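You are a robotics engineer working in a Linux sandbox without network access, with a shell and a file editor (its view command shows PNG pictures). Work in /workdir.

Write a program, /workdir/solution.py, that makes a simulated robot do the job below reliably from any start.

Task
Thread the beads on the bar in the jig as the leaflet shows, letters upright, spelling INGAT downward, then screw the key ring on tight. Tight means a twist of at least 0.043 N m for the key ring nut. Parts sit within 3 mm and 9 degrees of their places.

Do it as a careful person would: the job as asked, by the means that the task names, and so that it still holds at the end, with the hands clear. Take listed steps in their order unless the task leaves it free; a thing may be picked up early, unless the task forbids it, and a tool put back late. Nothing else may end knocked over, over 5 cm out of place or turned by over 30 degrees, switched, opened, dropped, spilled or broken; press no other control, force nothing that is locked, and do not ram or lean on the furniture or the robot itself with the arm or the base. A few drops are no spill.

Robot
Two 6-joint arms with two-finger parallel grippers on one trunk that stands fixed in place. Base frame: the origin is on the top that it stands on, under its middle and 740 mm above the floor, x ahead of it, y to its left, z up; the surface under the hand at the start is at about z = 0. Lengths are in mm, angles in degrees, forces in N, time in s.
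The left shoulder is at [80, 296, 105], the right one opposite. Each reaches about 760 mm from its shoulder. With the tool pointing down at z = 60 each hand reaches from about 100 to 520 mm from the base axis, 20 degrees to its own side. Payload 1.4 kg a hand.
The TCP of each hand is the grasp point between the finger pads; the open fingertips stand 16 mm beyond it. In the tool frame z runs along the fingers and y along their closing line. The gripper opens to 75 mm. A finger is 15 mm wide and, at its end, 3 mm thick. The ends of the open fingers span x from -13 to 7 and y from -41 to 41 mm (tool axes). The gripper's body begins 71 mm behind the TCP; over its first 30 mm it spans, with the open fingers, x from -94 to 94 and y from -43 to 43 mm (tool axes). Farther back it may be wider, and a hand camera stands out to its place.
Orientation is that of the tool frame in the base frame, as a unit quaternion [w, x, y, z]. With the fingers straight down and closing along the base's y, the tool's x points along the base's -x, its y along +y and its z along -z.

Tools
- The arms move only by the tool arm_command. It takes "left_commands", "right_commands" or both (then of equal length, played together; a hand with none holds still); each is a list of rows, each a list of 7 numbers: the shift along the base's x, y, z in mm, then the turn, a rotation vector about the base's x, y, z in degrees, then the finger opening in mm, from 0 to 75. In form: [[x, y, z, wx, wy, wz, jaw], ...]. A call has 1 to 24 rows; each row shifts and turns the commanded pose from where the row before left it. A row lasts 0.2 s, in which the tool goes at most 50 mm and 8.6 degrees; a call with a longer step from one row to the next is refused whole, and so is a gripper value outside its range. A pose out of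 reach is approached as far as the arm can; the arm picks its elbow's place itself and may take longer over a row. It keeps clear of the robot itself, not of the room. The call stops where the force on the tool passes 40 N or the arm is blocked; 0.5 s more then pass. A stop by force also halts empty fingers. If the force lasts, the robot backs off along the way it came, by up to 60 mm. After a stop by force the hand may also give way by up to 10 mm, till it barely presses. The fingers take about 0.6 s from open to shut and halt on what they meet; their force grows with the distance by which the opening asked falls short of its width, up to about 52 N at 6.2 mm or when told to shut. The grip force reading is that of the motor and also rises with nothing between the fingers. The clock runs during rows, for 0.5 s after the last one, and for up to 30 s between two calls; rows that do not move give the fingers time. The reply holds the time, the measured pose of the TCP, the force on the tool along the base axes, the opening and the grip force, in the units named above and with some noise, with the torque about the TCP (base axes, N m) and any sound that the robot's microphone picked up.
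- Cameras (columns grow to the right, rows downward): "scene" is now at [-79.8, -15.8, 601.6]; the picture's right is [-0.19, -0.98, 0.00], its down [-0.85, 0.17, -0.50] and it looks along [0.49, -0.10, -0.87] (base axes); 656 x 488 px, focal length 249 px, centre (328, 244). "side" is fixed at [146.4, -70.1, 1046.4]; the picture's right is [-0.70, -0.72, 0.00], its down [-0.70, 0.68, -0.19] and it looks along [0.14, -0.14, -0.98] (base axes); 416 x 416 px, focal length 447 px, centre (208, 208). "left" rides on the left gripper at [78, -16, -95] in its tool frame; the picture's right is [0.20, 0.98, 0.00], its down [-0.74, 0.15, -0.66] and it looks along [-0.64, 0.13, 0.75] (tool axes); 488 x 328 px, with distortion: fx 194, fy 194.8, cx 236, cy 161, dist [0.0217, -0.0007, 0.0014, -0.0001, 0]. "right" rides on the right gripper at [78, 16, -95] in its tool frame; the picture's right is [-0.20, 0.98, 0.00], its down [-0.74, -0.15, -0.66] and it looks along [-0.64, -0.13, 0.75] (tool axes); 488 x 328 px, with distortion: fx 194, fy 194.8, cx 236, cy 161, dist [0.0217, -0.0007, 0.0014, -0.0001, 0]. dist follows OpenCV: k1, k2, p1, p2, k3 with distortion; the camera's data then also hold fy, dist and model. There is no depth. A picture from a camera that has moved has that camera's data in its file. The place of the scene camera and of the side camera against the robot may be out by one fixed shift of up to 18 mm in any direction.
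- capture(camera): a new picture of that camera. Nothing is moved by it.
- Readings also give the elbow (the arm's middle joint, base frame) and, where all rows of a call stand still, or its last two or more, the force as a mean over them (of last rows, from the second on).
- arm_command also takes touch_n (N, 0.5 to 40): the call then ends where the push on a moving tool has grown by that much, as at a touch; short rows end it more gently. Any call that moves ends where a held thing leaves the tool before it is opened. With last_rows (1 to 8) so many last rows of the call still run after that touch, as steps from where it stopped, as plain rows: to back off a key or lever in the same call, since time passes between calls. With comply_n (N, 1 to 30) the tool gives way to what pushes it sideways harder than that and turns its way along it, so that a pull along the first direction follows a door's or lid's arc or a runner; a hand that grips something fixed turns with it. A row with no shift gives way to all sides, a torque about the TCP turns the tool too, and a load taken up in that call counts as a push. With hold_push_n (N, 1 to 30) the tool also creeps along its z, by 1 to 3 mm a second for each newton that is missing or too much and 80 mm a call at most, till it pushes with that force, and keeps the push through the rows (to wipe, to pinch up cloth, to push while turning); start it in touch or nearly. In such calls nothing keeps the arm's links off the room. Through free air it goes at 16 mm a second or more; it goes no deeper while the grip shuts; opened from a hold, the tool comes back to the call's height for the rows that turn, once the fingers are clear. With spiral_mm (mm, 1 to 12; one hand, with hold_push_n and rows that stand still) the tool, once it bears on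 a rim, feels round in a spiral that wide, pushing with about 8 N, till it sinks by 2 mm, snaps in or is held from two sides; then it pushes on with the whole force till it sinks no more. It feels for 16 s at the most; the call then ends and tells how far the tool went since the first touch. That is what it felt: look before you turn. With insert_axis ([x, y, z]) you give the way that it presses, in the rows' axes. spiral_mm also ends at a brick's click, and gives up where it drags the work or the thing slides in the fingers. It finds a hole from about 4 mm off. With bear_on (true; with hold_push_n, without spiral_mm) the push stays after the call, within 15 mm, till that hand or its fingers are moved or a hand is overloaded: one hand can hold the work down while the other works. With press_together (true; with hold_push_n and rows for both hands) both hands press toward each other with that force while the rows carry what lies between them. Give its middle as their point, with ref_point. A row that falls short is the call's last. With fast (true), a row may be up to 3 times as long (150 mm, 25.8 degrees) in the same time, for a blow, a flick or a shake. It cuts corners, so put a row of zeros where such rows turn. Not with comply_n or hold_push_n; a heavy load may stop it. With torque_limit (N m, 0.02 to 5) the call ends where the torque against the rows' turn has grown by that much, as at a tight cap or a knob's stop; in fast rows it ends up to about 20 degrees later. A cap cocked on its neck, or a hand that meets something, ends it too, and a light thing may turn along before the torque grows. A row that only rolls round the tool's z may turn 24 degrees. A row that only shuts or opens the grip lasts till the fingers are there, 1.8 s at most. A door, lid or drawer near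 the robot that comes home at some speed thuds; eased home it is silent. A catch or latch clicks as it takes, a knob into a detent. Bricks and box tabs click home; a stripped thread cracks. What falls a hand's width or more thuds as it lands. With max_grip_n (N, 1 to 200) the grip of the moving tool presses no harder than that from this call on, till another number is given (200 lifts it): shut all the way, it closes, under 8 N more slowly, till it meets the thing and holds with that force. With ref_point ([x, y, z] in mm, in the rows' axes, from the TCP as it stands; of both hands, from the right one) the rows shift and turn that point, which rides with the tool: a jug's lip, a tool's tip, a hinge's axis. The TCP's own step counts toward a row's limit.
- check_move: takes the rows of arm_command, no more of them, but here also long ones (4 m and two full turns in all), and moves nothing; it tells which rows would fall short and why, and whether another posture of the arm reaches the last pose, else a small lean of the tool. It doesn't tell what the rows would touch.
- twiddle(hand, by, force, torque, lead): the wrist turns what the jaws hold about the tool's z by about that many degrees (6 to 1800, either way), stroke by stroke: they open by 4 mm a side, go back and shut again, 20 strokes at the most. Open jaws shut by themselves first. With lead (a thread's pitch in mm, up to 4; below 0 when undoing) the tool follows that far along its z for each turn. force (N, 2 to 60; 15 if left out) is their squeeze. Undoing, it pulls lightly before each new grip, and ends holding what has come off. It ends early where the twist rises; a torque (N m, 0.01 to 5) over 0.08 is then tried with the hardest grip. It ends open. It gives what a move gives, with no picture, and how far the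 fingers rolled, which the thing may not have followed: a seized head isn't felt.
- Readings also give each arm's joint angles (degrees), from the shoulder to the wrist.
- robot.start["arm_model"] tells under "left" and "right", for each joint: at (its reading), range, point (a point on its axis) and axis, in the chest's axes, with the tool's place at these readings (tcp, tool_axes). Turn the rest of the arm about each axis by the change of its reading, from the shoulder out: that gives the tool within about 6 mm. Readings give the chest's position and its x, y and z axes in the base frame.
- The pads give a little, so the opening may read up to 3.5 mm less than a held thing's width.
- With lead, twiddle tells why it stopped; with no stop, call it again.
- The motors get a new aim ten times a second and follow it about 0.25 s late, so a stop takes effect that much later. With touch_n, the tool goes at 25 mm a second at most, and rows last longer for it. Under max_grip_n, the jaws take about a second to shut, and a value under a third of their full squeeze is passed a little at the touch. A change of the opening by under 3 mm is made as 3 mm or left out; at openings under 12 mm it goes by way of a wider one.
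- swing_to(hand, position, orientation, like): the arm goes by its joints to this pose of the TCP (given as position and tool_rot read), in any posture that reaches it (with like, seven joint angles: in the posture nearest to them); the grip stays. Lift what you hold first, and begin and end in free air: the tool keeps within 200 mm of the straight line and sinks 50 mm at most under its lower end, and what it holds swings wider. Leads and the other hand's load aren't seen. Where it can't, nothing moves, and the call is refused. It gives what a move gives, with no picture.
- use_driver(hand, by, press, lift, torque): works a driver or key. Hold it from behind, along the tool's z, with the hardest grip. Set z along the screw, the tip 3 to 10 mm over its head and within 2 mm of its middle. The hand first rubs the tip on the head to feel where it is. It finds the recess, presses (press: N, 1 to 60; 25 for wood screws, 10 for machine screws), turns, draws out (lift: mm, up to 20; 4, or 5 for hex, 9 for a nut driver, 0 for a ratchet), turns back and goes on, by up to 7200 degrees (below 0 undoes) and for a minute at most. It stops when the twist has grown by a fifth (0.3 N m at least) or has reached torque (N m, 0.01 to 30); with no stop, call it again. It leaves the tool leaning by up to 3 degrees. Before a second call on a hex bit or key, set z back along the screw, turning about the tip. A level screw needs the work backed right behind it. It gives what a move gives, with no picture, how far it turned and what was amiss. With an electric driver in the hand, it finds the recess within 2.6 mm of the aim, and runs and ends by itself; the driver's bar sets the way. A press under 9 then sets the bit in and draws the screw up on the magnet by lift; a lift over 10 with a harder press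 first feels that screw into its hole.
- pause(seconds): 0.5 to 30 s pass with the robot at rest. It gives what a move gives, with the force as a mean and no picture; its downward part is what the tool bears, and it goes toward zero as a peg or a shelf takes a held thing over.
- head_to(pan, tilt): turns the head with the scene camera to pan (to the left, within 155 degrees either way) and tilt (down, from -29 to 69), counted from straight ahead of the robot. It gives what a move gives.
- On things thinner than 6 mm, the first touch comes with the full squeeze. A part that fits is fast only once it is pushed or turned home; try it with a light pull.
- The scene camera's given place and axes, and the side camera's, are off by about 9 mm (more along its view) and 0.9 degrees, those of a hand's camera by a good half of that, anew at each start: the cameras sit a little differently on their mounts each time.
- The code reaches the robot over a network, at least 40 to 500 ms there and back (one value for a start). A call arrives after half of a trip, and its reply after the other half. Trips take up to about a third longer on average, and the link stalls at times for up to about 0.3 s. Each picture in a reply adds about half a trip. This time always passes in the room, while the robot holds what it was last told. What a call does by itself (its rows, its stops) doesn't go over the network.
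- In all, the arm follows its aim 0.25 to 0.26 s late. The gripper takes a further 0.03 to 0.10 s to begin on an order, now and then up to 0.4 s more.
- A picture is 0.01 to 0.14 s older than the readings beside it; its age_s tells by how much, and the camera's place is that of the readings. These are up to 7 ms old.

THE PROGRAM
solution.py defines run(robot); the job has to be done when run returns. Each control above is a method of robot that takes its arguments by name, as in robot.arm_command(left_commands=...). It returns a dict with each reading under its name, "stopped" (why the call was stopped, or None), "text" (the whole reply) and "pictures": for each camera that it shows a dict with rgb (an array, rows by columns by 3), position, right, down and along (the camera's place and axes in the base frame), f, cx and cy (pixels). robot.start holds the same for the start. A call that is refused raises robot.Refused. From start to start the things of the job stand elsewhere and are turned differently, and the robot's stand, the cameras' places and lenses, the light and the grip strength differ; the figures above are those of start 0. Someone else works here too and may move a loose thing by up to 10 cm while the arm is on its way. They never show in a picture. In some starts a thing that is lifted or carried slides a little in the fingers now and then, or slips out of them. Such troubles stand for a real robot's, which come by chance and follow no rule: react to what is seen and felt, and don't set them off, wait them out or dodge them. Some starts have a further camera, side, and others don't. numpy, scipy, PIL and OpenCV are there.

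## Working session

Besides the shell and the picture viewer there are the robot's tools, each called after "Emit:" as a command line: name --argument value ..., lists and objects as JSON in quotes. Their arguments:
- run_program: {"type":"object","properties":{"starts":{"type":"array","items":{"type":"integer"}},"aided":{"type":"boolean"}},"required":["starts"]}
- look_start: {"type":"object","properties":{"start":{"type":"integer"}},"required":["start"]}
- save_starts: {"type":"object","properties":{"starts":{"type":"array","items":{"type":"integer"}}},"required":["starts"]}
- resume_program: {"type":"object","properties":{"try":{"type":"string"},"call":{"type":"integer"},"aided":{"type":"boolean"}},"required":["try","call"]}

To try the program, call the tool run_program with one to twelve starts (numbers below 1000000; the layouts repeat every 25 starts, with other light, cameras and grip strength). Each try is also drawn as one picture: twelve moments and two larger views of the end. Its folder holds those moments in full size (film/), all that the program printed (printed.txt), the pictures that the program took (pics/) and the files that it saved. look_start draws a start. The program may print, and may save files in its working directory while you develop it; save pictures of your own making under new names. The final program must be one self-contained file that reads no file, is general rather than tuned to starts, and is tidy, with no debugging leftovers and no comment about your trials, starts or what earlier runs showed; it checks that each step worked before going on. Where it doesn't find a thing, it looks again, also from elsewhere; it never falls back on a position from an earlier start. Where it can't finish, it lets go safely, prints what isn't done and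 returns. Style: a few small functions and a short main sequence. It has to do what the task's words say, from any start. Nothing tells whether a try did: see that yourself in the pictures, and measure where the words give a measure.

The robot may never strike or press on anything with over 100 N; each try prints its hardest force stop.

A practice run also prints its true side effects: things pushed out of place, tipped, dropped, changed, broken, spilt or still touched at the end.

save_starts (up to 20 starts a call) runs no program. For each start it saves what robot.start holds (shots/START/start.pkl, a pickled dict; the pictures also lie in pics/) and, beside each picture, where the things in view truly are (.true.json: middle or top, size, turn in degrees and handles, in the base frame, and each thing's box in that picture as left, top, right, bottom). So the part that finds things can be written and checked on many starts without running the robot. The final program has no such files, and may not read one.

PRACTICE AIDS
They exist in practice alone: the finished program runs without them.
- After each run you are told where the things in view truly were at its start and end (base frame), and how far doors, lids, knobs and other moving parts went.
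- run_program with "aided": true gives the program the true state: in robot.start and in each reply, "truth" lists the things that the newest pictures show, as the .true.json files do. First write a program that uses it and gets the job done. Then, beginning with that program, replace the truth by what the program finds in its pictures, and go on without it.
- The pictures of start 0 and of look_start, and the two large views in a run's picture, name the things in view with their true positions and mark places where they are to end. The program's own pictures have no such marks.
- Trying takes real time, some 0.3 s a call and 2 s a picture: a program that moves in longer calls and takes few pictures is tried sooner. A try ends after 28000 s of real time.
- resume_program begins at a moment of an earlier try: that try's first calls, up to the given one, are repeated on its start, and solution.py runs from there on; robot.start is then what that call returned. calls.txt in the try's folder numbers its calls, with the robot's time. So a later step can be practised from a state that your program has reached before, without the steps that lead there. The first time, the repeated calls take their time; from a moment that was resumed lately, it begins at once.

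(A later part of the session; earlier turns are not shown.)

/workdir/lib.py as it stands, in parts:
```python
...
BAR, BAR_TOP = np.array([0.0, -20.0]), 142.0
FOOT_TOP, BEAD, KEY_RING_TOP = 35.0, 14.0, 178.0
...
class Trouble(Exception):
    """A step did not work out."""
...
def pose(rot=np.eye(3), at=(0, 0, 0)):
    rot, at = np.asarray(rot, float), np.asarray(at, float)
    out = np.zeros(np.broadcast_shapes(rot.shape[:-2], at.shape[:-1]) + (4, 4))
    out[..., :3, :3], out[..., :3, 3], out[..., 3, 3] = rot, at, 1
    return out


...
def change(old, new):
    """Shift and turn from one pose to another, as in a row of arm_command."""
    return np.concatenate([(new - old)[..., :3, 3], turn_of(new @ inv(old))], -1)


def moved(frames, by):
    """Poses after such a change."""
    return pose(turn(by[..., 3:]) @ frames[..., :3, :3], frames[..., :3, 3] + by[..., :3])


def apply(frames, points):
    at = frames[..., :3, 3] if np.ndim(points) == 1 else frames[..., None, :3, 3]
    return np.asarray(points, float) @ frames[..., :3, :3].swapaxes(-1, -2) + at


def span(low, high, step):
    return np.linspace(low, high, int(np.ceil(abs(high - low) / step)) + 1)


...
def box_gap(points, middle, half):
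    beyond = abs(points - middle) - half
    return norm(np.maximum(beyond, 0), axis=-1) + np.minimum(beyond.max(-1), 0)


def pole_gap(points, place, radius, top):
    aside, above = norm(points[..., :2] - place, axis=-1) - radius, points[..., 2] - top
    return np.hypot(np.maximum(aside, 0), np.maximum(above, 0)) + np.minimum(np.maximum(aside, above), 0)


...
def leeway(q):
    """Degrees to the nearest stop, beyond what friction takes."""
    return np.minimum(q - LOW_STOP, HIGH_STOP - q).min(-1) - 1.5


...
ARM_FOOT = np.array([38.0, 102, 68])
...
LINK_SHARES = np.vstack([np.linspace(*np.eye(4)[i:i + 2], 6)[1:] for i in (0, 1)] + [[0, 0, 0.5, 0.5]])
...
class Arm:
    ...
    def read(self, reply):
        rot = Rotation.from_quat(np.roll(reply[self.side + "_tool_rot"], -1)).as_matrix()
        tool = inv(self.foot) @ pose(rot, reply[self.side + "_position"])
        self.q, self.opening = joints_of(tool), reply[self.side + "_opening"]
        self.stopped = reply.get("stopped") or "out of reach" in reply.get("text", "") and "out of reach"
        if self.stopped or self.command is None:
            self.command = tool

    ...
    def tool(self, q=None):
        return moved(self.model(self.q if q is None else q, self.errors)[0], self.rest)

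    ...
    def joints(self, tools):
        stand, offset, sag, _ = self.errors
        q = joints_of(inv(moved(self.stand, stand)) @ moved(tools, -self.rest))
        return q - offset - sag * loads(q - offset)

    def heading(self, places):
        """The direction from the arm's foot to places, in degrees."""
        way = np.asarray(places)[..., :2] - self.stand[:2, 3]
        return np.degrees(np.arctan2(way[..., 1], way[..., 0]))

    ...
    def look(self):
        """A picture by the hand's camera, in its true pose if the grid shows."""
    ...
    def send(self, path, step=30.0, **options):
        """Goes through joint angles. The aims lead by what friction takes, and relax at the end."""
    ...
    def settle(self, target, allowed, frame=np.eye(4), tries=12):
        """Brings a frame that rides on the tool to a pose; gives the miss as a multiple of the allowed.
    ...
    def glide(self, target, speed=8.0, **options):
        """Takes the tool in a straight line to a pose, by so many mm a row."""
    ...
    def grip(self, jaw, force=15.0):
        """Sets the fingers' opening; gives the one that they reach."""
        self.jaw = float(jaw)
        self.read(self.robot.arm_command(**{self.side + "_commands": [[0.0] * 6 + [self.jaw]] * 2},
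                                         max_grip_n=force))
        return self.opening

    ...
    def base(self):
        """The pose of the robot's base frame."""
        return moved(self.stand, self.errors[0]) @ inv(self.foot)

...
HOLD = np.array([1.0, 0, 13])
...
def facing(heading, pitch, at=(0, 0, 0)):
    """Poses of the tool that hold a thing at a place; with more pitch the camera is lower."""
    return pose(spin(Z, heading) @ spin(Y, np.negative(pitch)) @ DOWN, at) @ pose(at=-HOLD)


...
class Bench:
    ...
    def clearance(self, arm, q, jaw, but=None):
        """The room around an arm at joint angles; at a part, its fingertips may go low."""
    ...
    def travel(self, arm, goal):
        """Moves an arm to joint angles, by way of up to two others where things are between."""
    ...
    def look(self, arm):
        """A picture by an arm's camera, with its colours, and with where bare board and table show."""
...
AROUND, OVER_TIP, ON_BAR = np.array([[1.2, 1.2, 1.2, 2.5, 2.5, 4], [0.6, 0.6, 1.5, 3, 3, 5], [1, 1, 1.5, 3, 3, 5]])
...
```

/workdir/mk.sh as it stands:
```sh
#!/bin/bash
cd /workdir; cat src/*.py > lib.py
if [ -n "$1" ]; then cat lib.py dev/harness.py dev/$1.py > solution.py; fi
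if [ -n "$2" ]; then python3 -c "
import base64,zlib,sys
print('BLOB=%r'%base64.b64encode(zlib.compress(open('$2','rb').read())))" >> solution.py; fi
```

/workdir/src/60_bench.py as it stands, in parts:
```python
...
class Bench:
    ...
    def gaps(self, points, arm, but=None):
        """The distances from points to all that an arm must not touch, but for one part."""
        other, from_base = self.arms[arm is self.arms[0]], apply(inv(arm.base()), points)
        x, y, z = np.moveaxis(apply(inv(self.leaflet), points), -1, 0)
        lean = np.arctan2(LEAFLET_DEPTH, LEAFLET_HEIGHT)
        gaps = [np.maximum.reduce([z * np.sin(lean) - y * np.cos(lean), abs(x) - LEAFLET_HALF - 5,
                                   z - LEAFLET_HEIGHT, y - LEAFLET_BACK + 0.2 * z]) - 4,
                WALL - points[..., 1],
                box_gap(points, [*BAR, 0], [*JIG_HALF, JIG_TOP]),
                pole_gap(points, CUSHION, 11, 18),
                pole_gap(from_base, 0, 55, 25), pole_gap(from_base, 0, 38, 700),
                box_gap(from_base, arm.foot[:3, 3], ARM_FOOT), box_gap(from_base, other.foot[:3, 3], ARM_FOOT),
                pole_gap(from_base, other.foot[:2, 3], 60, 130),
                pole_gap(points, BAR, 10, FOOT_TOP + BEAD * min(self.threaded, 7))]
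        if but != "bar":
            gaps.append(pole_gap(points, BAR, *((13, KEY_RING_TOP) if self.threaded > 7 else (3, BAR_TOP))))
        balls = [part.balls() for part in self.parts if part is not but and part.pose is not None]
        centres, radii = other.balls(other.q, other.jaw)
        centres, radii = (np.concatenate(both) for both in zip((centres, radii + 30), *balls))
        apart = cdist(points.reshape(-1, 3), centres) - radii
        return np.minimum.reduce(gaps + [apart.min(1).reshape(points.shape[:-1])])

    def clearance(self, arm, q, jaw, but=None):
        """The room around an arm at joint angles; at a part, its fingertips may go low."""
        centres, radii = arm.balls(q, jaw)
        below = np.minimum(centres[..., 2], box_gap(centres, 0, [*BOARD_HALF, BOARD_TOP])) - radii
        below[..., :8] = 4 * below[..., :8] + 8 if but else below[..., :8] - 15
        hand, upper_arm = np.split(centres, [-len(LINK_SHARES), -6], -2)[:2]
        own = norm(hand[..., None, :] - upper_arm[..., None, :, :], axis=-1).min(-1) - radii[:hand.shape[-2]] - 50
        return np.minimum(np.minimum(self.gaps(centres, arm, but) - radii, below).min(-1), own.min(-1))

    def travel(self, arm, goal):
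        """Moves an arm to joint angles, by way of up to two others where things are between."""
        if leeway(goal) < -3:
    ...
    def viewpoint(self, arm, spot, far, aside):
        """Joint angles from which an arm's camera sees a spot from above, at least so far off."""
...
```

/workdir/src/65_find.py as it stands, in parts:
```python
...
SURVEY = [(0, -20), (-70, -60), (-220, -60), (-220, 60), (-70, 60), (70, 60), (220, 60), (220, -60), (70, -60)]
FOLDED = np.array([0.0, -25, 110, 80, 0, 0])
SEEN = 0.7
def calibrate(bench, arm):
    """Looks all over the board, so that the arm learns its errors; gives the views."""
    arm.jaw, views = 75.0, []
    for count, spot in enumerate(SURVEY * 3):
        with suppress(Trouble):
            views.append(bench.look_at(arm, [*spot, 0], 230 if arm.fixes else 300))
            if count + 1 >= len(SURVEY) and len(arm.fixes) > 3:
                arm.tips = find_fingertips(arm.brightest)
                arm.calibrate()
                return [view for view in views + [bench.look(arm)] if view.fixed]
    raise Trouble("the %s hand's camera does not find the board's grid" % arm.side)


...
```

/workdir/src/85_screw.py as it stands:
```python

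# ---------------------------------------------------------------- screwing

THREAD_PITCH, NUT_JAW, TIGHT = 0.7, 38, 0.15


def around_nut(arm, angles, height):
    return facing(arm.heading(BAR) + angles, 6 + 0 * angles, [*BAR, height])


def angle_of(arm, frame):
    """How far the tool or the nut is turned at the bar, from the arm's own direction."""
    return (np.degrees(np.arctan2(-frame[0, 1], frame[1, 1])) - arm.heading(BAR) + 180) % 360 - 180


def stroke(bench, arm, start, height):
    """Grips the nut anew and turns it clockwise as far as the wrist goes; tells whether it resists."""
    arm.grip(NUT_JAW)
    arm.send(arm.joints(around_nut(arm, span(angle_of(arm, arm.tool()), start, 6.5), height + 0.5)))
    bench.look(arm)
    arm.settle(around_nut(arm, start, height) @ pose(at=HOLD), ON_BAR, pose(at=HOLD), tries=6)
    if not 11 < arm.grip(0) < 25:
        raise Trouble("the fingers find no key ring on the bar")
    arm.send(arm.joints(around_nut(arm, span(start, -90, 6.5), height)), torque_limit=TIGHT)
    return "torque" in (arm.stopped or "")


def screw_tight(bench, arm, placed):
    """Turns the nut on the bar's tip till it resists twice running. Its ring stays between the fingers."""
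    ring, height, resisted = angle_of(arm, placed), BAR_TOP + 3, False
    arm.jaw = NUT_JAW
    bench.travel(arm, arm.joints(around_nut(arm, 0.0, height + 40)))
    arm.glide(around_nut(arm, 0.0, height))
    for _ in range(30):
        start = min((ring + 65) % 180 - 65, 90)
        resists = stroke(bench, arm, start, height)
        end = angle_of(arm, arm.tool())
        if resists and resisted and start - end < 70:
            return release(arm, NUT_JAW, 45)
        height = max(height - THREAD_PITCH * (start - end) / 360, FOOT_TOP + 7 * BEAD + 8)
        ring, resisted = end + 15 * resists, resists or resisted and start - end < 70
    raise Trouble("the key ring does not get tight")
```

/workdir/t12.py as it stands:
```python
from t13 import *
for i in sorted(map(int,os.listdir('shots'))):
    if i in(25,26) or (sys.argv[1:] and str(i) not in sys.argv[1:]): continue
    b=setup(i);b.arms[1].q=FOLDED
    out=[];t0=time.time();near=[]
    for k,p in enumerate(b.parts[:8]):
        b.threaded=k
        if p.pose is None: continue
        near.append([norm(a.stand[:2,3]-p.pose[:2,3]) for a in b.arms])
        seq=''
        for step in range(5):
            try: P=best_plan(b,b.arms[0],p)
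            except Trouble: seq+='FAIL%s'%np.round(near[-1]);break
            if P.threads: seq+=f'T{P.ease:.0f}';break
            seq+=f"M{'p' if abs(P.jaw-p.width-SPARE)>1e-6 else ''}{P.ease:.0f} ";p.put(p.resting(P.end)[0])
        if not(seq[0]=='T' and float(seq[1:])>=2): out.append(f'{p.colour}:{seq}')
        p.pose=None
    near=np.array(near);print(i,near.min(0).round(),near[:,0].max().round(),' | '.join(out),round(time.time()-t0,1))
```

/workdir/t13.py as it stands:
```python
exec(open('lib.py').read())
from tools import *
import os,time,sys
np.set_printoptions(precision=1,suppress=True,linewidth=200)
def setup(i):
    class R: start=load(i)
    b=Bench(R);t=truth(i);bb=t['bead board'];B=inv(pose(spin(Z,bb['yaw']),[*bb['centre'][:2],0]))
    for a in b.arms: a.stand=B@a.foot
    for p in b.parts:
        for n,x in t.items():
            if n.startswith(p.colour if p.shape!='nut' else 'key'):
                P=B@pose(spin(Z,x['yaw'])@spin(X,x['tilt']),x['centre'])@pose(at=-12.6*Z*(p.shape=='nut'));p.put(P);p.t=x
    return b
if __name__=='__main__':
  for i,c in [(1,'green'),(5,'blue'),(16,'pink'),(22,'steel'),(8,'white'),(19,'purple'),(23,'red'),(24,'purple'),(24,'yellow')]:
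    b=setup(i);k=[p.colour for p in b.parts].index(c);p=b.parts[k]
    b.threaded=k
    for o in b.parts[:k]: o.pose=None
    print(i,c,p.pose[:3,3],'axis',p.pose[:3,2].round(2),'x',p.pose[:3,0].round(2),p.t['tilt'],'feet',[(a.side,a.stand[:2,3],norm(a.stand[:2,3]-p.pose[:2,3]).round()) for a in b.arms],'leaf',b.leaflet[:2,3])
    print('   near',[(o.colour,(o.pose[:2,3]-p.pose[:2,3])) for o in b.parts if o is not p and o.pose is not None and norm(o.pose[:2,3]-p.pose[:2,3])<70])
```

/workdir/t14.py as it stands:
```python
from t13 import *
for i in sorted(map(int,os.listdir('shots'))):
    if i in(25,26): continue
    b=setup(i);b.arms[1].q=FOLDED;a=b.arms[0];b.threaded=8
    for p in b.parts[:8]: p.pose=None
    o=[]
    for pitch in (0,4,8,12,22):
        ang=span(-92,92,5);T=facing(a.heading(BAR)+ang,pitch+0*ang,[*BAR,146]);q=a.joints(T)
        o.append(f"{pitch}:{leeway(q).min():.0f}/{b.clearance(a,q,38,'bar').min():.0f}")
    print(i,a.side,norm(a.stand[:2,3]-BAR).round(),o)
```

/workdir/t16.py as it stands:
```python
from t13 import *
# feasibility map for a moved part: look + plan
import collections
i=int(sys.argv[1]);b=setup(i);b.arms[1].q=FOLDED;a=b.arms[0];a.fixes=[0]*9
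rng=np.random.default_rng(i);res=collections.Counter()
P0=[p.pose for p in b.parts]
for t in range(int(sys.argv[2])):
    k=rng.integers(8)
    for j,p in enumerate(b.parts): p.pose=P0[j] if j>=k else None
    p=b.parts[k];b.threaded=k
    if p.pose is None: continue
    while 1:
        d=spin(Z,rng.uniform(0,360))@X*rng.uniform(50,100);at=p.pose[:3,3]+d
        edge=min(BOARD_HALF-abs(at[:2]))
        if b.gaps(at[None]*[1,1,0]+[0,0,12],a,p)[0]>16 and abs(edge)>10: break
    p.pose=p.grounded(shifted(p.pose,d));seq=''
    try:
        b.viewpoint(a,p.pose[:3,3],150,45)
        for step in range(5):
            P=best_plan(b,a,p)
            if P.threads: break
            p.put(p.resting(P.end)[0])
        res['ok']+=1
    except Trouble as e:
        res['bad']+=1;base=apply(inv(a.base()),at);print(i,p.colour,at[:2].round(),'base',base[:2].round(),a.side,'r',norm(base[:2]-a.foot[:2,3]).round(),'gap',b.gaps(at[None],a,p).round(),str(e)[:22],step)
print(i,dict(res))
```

```bash
cd /workdir && export OMP_NUM_THREADS=1 OPENBLAS_NUM_THREADS=1; python3 - <<'E'
def sub(f,a,b):
    s=open(f).read();assert a in s,(f,a);open(f,'w').write(s.replace(a,b))
sub('src/65_find.py','''    with suppress(Trouble):
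        bench.travel(bench.arms[1], FOLDED)
''','''    idle = bench.arms[1]
    for pan in (0, 50 * np.sign(idle.foot[1, 3])):
        with suppress(Trouble):
            bench.travel(idle, np.r_[pan, FOLDED])
''')
sub('src/65_find.py','FOLDED = np.array([0.0, -25, 110, 80, 0, 0])','FOLDED = [-25, 110, 80, 0, 0]')
open('src/85_screw.py','w').write('''

# ---------------------------------------------------------------- screwing

THREAD_PITCH, NUT_JAW, TIGHT = 0.7, 38, 0.15


def around_nut(arm, angles, height, pitch=6):
    return facing(arm.heading(BAR) + angles, pitch + 0 * angles, [*BAR, height])


def angle_of(arm, frame):
    """How far the tool or the nut is turned at the bar, from the arm's own direction."""
    return (np.degrees(np.arctan2(-frame[0, 1], frame[1, 1])) - arm.heading(BAR) + 180) % 360 - 180


def turn_hand(arm, angle, height, **options):
    arm.send(arm.joints(around_nut(arm, span(angle_of(arm, arm.tool()), angle, 6.5), height)), **options)


def stroke(bench, arm, start, height):
    """Grips the nut anew and turns it clockwise as far as the wrist goes; tells whether it resists."""
    arm.grip(NUT_JAW)
    turn_hand(arm, start, height + 0.5)
    bench.look(arm)
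    arm.settle(around_nut(arm, start, height) @ pose(at=HOLD), ON_BAR, pose(at=HOLD), tries=6)
    if not 11 < arm.grip(0) < 25:
        raise Trouble("the fingers find no key ring on the bar")
    turn_hand(arm, -90, height, torque_limit=TIGHT)
    return "torque" in (arm.stopped or "")


def screw_tight(bench, arm, placed):
    """Turns the nut on the bar's tip till it resists twice running. Its ring stays between the fingers."""
    ring, height, resisted = angle_of(arm, placed), BAR_TOP + 3, False
    above = around_nut(arm, 0.0, height + 45, 28)
    arm.jaw = NUT_JAW
    bench.travel(arm, arm.joints(above))
    arm.glide(around_nut(arm, 0.0, height))
    try:
        for _ in range(30):
            start = min((ring + 65) % 180 - 65, 90)
            resists = stroke(bench, arm, start, height)
            angle = start - angle_of(arm, arm.tool())
            if resists and resisted and angle < 70:
                return
            height = max(height - THREAD_PITCH * angle / 360, FOOT_TOP + 7 * BEAD + 8)
            ring, resisted = start - angle + 15 * resists, resists or resisted and angle < 70
        raise Trouble("the key ring does not get tight")
    finally:
        arm.grip(NUT_JAW)
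        turn_hand(arm, 0, height + 2)
        arm.glide(above)
''')
E
./mk.sh full; sed -i 's/b.arms\[1\].q=FOLDED/b.arms[1].q=np.r_[50*np.sign(b.arms[1].foot[1,3]),FOLDED]/' t12.py t14.py t16.py; python3 - <<'E'
from t13 import *
o=[]
for i in sorted(map(int,os.listdir('shots'))):
    b=setup(i);a=b.arms[0];idle=b.arms[1];A=around_nut(a,0.,190,28);B=around_nut(a,0.,145)
    path=a.joints(moved(A,np.outer(span(0,1,.1),change(A,B))));q=np.r_[50*np.sign(idle.foot[1,3]),FOLDED]
    o.append((i,round(leeway(path).min()),round(b.clearance(idle,q,75))))
print(o)
E
```

```text
[(0, 9, -41), (1, 6, 34), (2, 7, 9), (3, 6, 34), (4, 6, 34), (5, 4, 34), (6, 9, -41), (7, 7, 9), (8, 7, 9), (9, 7, 9), (10, 8, 9), (12, 9, 34), (13, 7, 9), (14, 8, 9), (15, 8, 9), (16, 6, 34), (17, 9, -41), (19, 5, 34), (20, 8, 9), (21, 7, 9), (22, 8, 9), (23, 4, 34), (24, 9, -41), (25, 9, -41), (26, 6, 34), (36, 7, 9)]
```

Emit:
run_program --starts '[100,105,103,107,110,113]' --aided true

```text
start 100: the program ran to its end; ended at 16 s after 4 calls; force stops 0; side effects: none; picture: runs/031_start100/film.png
truly, at the start (base frame, mm): red flower bead middle [401.0, -309.0, 15.0], turned -172.0 degrees; purple letter bead middle [253.0, -38.0, 15.0], turned 131.0 degrees; blue letter bead middle [463.0, -197.0, 15.0], turned 58.0 degrees; green letter bead middle [202.0, -274.0, 7.0], turned 47.0 degrees; yellow letter bead middle [513.0, -246.0, 15.0], turned 58.0 degrees; pink letter bead middle [358.0, -171.0, 15.0], turned 133.0 degrees; white round bead middle [72.0, -70.0, 8.0], turned -133.0 degrees; key ring nut middle [459.0, -478.0, 15.0], turned 126.0 degrees; charm bar middle [318.0, -240.0, 76.0], turned -45.0 degrees; teal letter bead middle [477.0, -308.0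, 15.0], turned -55.0 degrees; bead board middle [332.0, -226.0, 15.0], turned -45.0 degrees; orange letter bead middle [301.0, -124.0, 15.0], turned -48.0 degrees; bead charm leaflet middle [556.0, -69.0, 133.0], turned -42.0 degrees
truly, at the end (base frame, mm): red flower bead middle [401.0, -309.0, 15.0], turned -172.0 degrees; purple letter bead middle [253.0, -38.0, 15.0], turned 131.0 degrees; blue letter bead middle [463.0, -197.0, 15.0], turned 58.0 degrees; green letter bead middle [202.0, -274.0, 7.0], turned 47.0 degrees; yellow letter bead middle [513.0, -246.0, 15.0], turned 58.0 degrees; pink letter bead middle [358.0, -171.0, 15.0], turned 133.0 degrees; white round bead middle [72.0, -70.0, 8.0], turned -133.0 degrees; key ring nut middle [459.0, -478.0, 15.0], turned 126.0 degrees; charm bar middle [318.0, -240.0, 76.0], turned -45.0 degrees; teal letter bead middle [477.0, -308.0, 15.0], turned -55.0 degrees; bead board middle [332.0, -226.0, 15.0], turned -45.0 degrees; orange letter bead middle [301.0, -124.0, 15.0], turned -48.0 degrees; bead charm leaflet middle [556.0, -69.0, 133.0], turned -42.0 degrees
Not done: thread the red bead, thread the purple bead, thread the blue bead, thread the green bead, thread the yellow bead, thread the pink bead, thread the white bead, thread the key ring, tighten the key ring (the right hand's camera does not find the board's grid).
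calls 5 cpu 5

start 105: the program ran to its end; ended at 14 s after 3 calls; force stops 0; side effects: none; picture: runs/031_start105/film.png
truly, at the start (base frame, mm): red flower bead middle [491.0, -293.0, 15.0], turned 129.0 degrees; purple letter bead middle [474.0, -112.0, 15.0], turned -35.0 degrees; blue letter bead middle [690.0, -291.0, 9.0], turned -135.0 degrees; green letter bead middle [408.0, -101.0, 15.0], turned 29.0 degrees; yellow letter bead middle [337.0, -10.0, 15.0], turned 98.0 degrees; pink letter bead middle [194.0, -93.0, 15.0], turned -166.0 degrees; white round bead middle [220.0, -21.0, 15.0], turned 141.0 degrees; key ring nut middle [397.0, -278.0, 15.0], turned -170.0 degrees; charm bar middle [389.0, -170.0, 76.0], turned -45.0 degrees; bead board middle [403.0, -156.0, 15.0], turned -45.0 degrees; teal letter bead middle [548.0, -237.0, 15.0], turned -55.0 degrees; orange letter bead middle [371.0, -53.0, 15.0], turned -48.0 degrees; bead charm leaflet middle [605.0, 1.0, 133.0], turned -51.0 degrees
truly, at the end (base frame, mm): red flower bead middle [491.0, -293.0, 15.0], turned 129.0 degrees; purple letter bead middle [474.0, -112.0, 15.0], turned -35.0 degrees; blue letter bead middle [690.0, -291.0, 9.0], turned -135.0 degrees; green letter bead middle [408.0, -101.0, 15.0], turned 29.0 degrees; yellow letter bead middle [337.0, -10.0, 15.0], turned 98.0 degrees; pink letter bead middle [194.0, -93.0, 15.0], turned -166.0 degrees; white round bead middle [220.0, -21.0, 15.0], turned 141.0 degrees; key ring nut middle [397.0, -278.0, 15.0], turned -170.0 degrees; charm bar middle [389.0, -170.0, 76.0], turned -45.0 degrees; bead board middle [403.0, -156.0, 15.0], turned -45.0 degrees; teal letter bead middle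 [548.0, -237.0, 15.0], turned -55.0 degrees; orange letter bead middle [371.0, -53.0, 15.0], turned -48.0 degrees; bead charm leaflet middle [605.0, 1.0, 133.0], turned -51.0 degrees
Not done: thread the red bead, thread the purple bead, thread the blue bead, thread the green bead, thread the yellow bead, thread the pink bead, thread the white bead, thread the key ring, tighten the key ring (the right hand's camera does not find the board's grid).
calls 4 cpu 8

start 103: the program ran to its end; ended at 14 s after 3 calls; force stops 0; side effects: none; picture: runs/031_start103/film.png
truly, at the start (base frame, mm): red flower bead middle [331.0, -55.0, 15.0], turned 2.0 degrees; purple letter bead middle [209.0, 90.0, 15.0], turned -29.0 degrees; blue letter bead middle [375.0, 43.0, 15.0], turned -55.0 degrees; green letter bead middle [353.0, 227.0, 15.0], turned -124.0 degrees; yellow letter bead middle [182.0, -181.0, 15.0], turned 32.0 degrees; pink letter bead middle [491.0, 196.0, 15.0], turned -150.0 degrees; white round bead middle [409.0, 312.0, 15.0], turned 97.0 degrees; key ring nut middle [68.0, -73.0, 15.0], turned -148.0 degrees; orange letter bead middle [407.0, 88.0, 15.0], turned -138.0 degrees; charm bar middle [290.0, 71.0, 76.0], turned -135.0 degrees; teal letter bead middle [223.0, -88.0, 15.0], turned -145.0 degrees; bead board middle [304.0, 57.0, 15.0], turned -135.0 degrees; bead charm leaflet middle [516.0, -124.0, 133.0], turned -131.0 degrees
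truly, at the end (base frame, mm): red flower bead middle [331.0, -55.0, 15.0], turned 2.0 degrees; purple letter bead middle [209.0, 90.0, 15.0], turned -29.0 degrees; blue letter bead middle [375.0, 43.0, 15.0], turned -55.0 degrees; green letter bead middle [353.0, 227.0, 15.0], turned -124.0 degrees; yellow letter bead middle [182.0, -181.0, 15.0], turned 32.0 degrees; pink letter bead middle [491.0, 196.0, 15.0], turned -150.0 degrees; white round bead middle [409.0, 312.0, 15.0], turned 97.0 degrees; key ring nut middle [68.0, -73.0, 15.0], turned -148.0 degrees; orange letter bead middle [407.0, 88.0, 15.0], turned -138.0 degrees; charm bar middle [290.0, 71.0, 76.0], turned -135.0 degrees; teal letter bead middle [223.0, -88.0, 15.0], turned -145.0 degrees; bead board middle [304.0, 57.0, 15.0], turned -135.0 degrees; bead charm leaflet middle [516.0, -124.0, 133.0], turned -131.0 degrees
Not done: thread the red bead, thread the purple bead, thread the blue bead, thread the green bead, thread the yellow bead, thread the pink bead, thread the white bead, thread the key ring, tighten the key ring (the left hand's camera does not find the board's grid).
calls 4 cpu 8

start 107: the program ran to its end; ended at 15 s after 4 calls; force stops 0; side effects: none; picture: runs/031_start107/film.png
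truly, at the start (base frame, mm): red flower bead middle [582.0, -252.0, 15.0], turned -18.0 degrees; purple letter bead middle [482.0, -233.0, 15.0], turned -116.0 degrees; blue letter bead middle [442.0, -421.0, 15.0], turned 74.0 degrees; green letter bead middle [215.0, 34.0, 15.0], turned 130.0 degrees; yellow letter bead middle [546.0, -226.0, 15.0], turned 53.0 degrees; pink letter bead middle [358.0, -117.0, 15.0], turned 123.0 degrees; white round bead middle [297.0, -112.0, 15.0], turned 173.0 degrees; key ring nut middle [586.0, -347.0, 15.0], turned -85.0 degrees; charm bar middle [354.0, -205.0, 76.0], turned -45.0 degrees; bead board middle [368.0, -191.0, 15.0], turned -45.0 degrees; teal letter bead middle [513.0, -272.0, 15.0], turned -55.0 degrees; orange letter bead middle [336.0, -88.0, 15.0], turned -48.0 degrees; bead charm leaflet middle [545.0, 19.0, 133.0], turned -45.0 degrees
truly, at the end (base frame, mm): red flower bead middle [582.0, -252.0, 15.0], turned -18.0 degrees; purple letter bead middle [482.0, -233.0, 15.0], turned -116.0 degrees; blue letter bead middle [442.0, -421.0, 15.0], turned 74.0 degrees; green letter bead middle [215.0, 34.0, 15.0], turned 130.0 degrees; yellow letter bead middle [546.0, -226.0, 15.0], turned 53.0 degrees; pink letter bead middle [358.0, -117.0, 15.0], turned 123.0 degrees; white round bead middle [297.0, -112.0, 15.0], turned 173.0 degrees; key ring nut middle [586.0, -347.0, 15.0], turned -85.0 degrees; charm bar middle [354.0, -205.0, 76.0], turned -45.0 degrees; teal letter bead middle [513.0, -272.0, 15.0], turned -55.0 degrees; bead board middle [368.0, -191.0, 15.0], turned -45.0 degrees; orange letter bead middle [336.0, -88.0, 15.0], turned -48.0 degrees; bead charm leaflet middle [545.0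, 19.0, 133.0], turned -45.0 degrees
Not done: thread the red bead, thread the purple bead, thread the blue bead, thread the green bead, thread the yellow bead, thread the pink bead, thread the white bead, thread the key ring, tighten the key ring (the right hand's camera does not find the board's grid).
calls 5 cpu 6

start 110: the program ran to its end; ended at 18 s after 4 calls; force stops 0; side effects: none; picture: runs/031_start110/film.png
truly, at the start (base frame, mm): red flower bead middle [378.0, -112.0, 15.0], turned 99.0 degrees; purple letter bead middle [210.0, -18.0, 15.0], turned 92.0 degrees; blue letter bead middle [380.0, -320.0, 15.0], turned 122.0 degrees; green letter bead middle [341.0, -45.0, 15.0], turned -169.0 degrees; yellow letter bead middle [337.0, -103.0, 15.0], turned -157.0 degrees; pink letter bead middle [101.0, -12.0, 15.0], turned -141.0 degrees; white round bead middle [206.0, -124.0, 15.0], turned -169.0 degrees; key ring nut middle [314.0, -264.0, 15.0], turned -64.0 degrees; teal letter bead middle [477.0, -237.0, 15.0], turned -55.0 degrees; charm bar middle [318.0, -170.0, 76.0], turned -45.0 degrees; bead board middle [332.0, -156.0, 15.0], turned -45.0 degrees; orange letter bead middle [301.0, -53.0, 15.0], turned -48.0 degrees; bead charm leaflet middle [543.0, -21.0, 133.0], turned -47.0 degrees
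truly, at the end (base frame, mm): red flower bead middle [378.0, -112.0, 15.0], turned 99.0 degrees; purple letter bead middle [210.0, -18.0, 15.0], turned 92.0 degrees; blue letter bead middle [380.0, -320.0, 15.0], turned 122.0 degrees; green letter bead middle [341.0, -45.0, 15.0], turned -169.0 degrees; yellow letter bead middle [337.0, -103.0, 15.0], turned -157.0 degrees; pink letter bead middle [101.0, -12.0, 15.0], turned -141.0 degrees; white round bead middle [206.0, -124.0, 15.0], turned -169.0 degrees; key ring nut middle [314.0, -264.0, 15.0], turned -64.0 degrees; teal letter bead middle [477.0, -237.0, 15.0], turned -55.0 degrees; charm bar middle [318.0, -170.0, 76.0], turned -45.0 degrees; bead board middle [332.0, -156.0, 15.0], turned -45.0 degrees; orange letter bead middle [301.0, -53.0, 15.0], turned -48.0 degrees; bead charm leaflet middle [543.0, -21.0, 133.0], turned -47.0 degrees
Not done: thread the red bead, thread the purple bead, thread the blue bead, thread the green bead, thread the yellow bead, thread the pink bead, thread the white bead, thread the key ring, tighten the key ring (the right hand's camera does not find the board's grid).
calls 5 cpu 6

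start 113: the program ran to its end; ended at 18 s after 4 calls; force stops 0; side effects: none; picture: runs/031_start113/film.png
truly, at the start (base frame, mm): red flower bead middle [453.0, -339.0, 15.0], turned -26.0 degrees; purple letter bead middle [402.0, -129.0, 15.0], turned 108.0 degrees; blue letter bead middle [390.0, -287.0, 15.0], turned 45.0 degrees; green letter bead middle [320.0, -276.0, 15.0], turned 148.0 degrees; yellow letter bead middle [279.0, 42.0, 15.0], turned 34.0 degrees; pink letter bead middle [550.0, -216.0, 15.0], turned 178.0 degrees; white round bead middle [183.0, -120.0, 15.0], turned -137.0 degrees; key ring nut middle [562.0, -338.0, 15.0], turned 138.0 degrees; charm bar middle [354.0, -205.0, 76.0], turned -45.0 degrees; teal letter bead middle [513.0, -272.0, 15.0], turned -55.0 degrees; bead board middle [368.0, -191.0, 15.0], turned -45.0 degrees; orange letter bead middle [336.0, -88.0, 15.0], turned -48.0 degrees; bead charm leaflet middle [623.0, -74.0, 133.0], turned -38.0 degrees
truly, at the end (base frame, mm): red flower bead middle [453.0, -339.0, 15.0], turned -26.0 degrees; purple letter bead middle [402.0, -129.0, 15.0], turned 108.0 degrees; blue letter bead middle [390.0, -287.0, 15.0], turned 45.0 degrees; green letter bead middle [320.0, -276.0, 15.0], turned 148.0 degrees; yellow letter bead middle [279.0, 42.0, 15.0], turned 34.0 degrees; pink letter bead middle [550.0, -216.0, 15.0], turned 178.0 degrees; white round bead middle [183.0, -120.0, 15.0], turned -137.0 degrees; key ring nut middle [562.0, -338.0, 15.0], turned 138.0 degrees; charm bar middle [354.0, -205.0, 76.0], turned -45.0 degrees; teal letter bead middle [513.0, -272.0, 15.0], turned -55.0 degrees; bead board middle [368.0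, -191.0, 15.0], turned -45.0 degrees; orange letter bead middle [336.0, -88.0, 15.0], turned -48.0 degrees; bead charm leaflet middle [623.0, -74.0, 133.0], turned -38.0 degrees
Not done: thread the red bead, thread the purple bead, thread the blue bead, thread the green bead, thread the yellow bead, thread the pink bead, thread the white bead, thread the key ring, tighten the key ring (the right hand's camera does not find the board's grid).
calls 5 cpu 8
```

```bash
cd /workdir && export OMP_NUM_THREADS=1 OPENBLAS_NUM_THREADS=1; python3 - <<'E'
def sub(f,a,b):
    s=open(f).read();assert a in s,(f,a);open(f,'w').write(s.replace(a,b))
sub('src/60_bench.py','''                box_gap(from_base, arm.foot[:3, 3], ARM_FOOT), box_gap(from_base, other.foot[:3, 3], ARM_FOOT),
                pole_gap(from_base, other.foot[:2, 3], 60, 130),
''','''                box_gap(from_base, other.foot[:3, 3], ARM_FOOT), pole_gap(from_base, other.foot[:2, 3], 60, 130),
''')
sub('src/60_bench.py','''        hand, upper_arm = np.split(centres, [-len(LINK_SHARES), -6], -2)[:2]
        own = norm(hand[..., None, :] - upper_arm[..., None, :, :], axis=-1).min(-1) - radii[:hand.shape[-2]] - 50
        return np.minimum(np.minimum(self.gaps(centres, arm, but) - radii, below).min(-1), own.min(-1))
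''','''        hand, upper_arm = np.split(centres, [-len(LINK_SHARES), -6], -2)[:2]
        own = np.minimum(norm(hand[..., None, :] - upper_arm[..., None, :, :], axis=-1).min(-1) - 50,
                         box_gap(apply(inv(arm.base()), hand), arm.foot[:3, 3], ARM_FOOT))
        return np.minimum(np.minimum(self.gaps(centres, arm, but) - radii, below).min(-1),
                          4 * (own - radii[:-len(LINK_SHARES)]).min(-1))
''')
E
./mk.sh; python3 - <<'E'
from t13 import *
for i in (0,2,1,5,10,12):
    b=setup(i);a=b.arms[0];idle=b.arms[1]
    for p in b.parts: p.pose=None
    print(i,[round(b.clearance(idle,np.r_[pan*np.sign(idle.foot[1,3]),FOLDED],75)) for pan in (-40,-20,0,25,50,90)],round(b.clearance(idle,idle.q,75)),idle.tool()[:3,3],idle.tool(np.r_[0,FOLDED])[:3,3],b.leaflet[:2,3],(b.viewpoint(a,np.array([0,-20,0.]),300,None)))
E
```

```text
0 [108, 45, -9, -42, -41, -9] -34 [-353.3  307.4  130.9] [-446.7  297.2  181.6] [ 47.4 173.5] [ 17.1 -13.2 104.1  80.4   1.6   3.9]
2 [108, 95, 42, 8, 9, 42] -31 [-275.8  304.2  129.5] [-447.4  247.   181.6] [ 28.8 158.3] [21.2 -3.8 96.  79.   1.5  3.2]
1 [108, 85, 91, 58, 59, 91] 4 [246.5 249.6 124.7] [307.4 197.5 181.6] [-67.6 184.4] [-45.3  -0.4  93.   78.5   1.   -0.5]
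5 [108, 108, 91, 58, 59, 91] 24 [-386.3  249.   114.2] [-447.4  197.5  181.6] [ 23. 162.] [24.3  5.9 86.1 79.2  1.4  2.7]
10 [108, 95, 41, 8, 9, 41] -31 [-225.4  303.9  121.8] [-397.2  247.7  181.6] [ 53.4 153.1] [30.3 -7.9 99.7 79.4  1.6  3.5]
12 [108, 108, 108, 108, 108, 108] 88 [448.7 123.  119.3] [455.  -48.7 181.6] [-84.4 167.9] [-37.2 -17.9 107.8  81.3   1.   -0.7]
```

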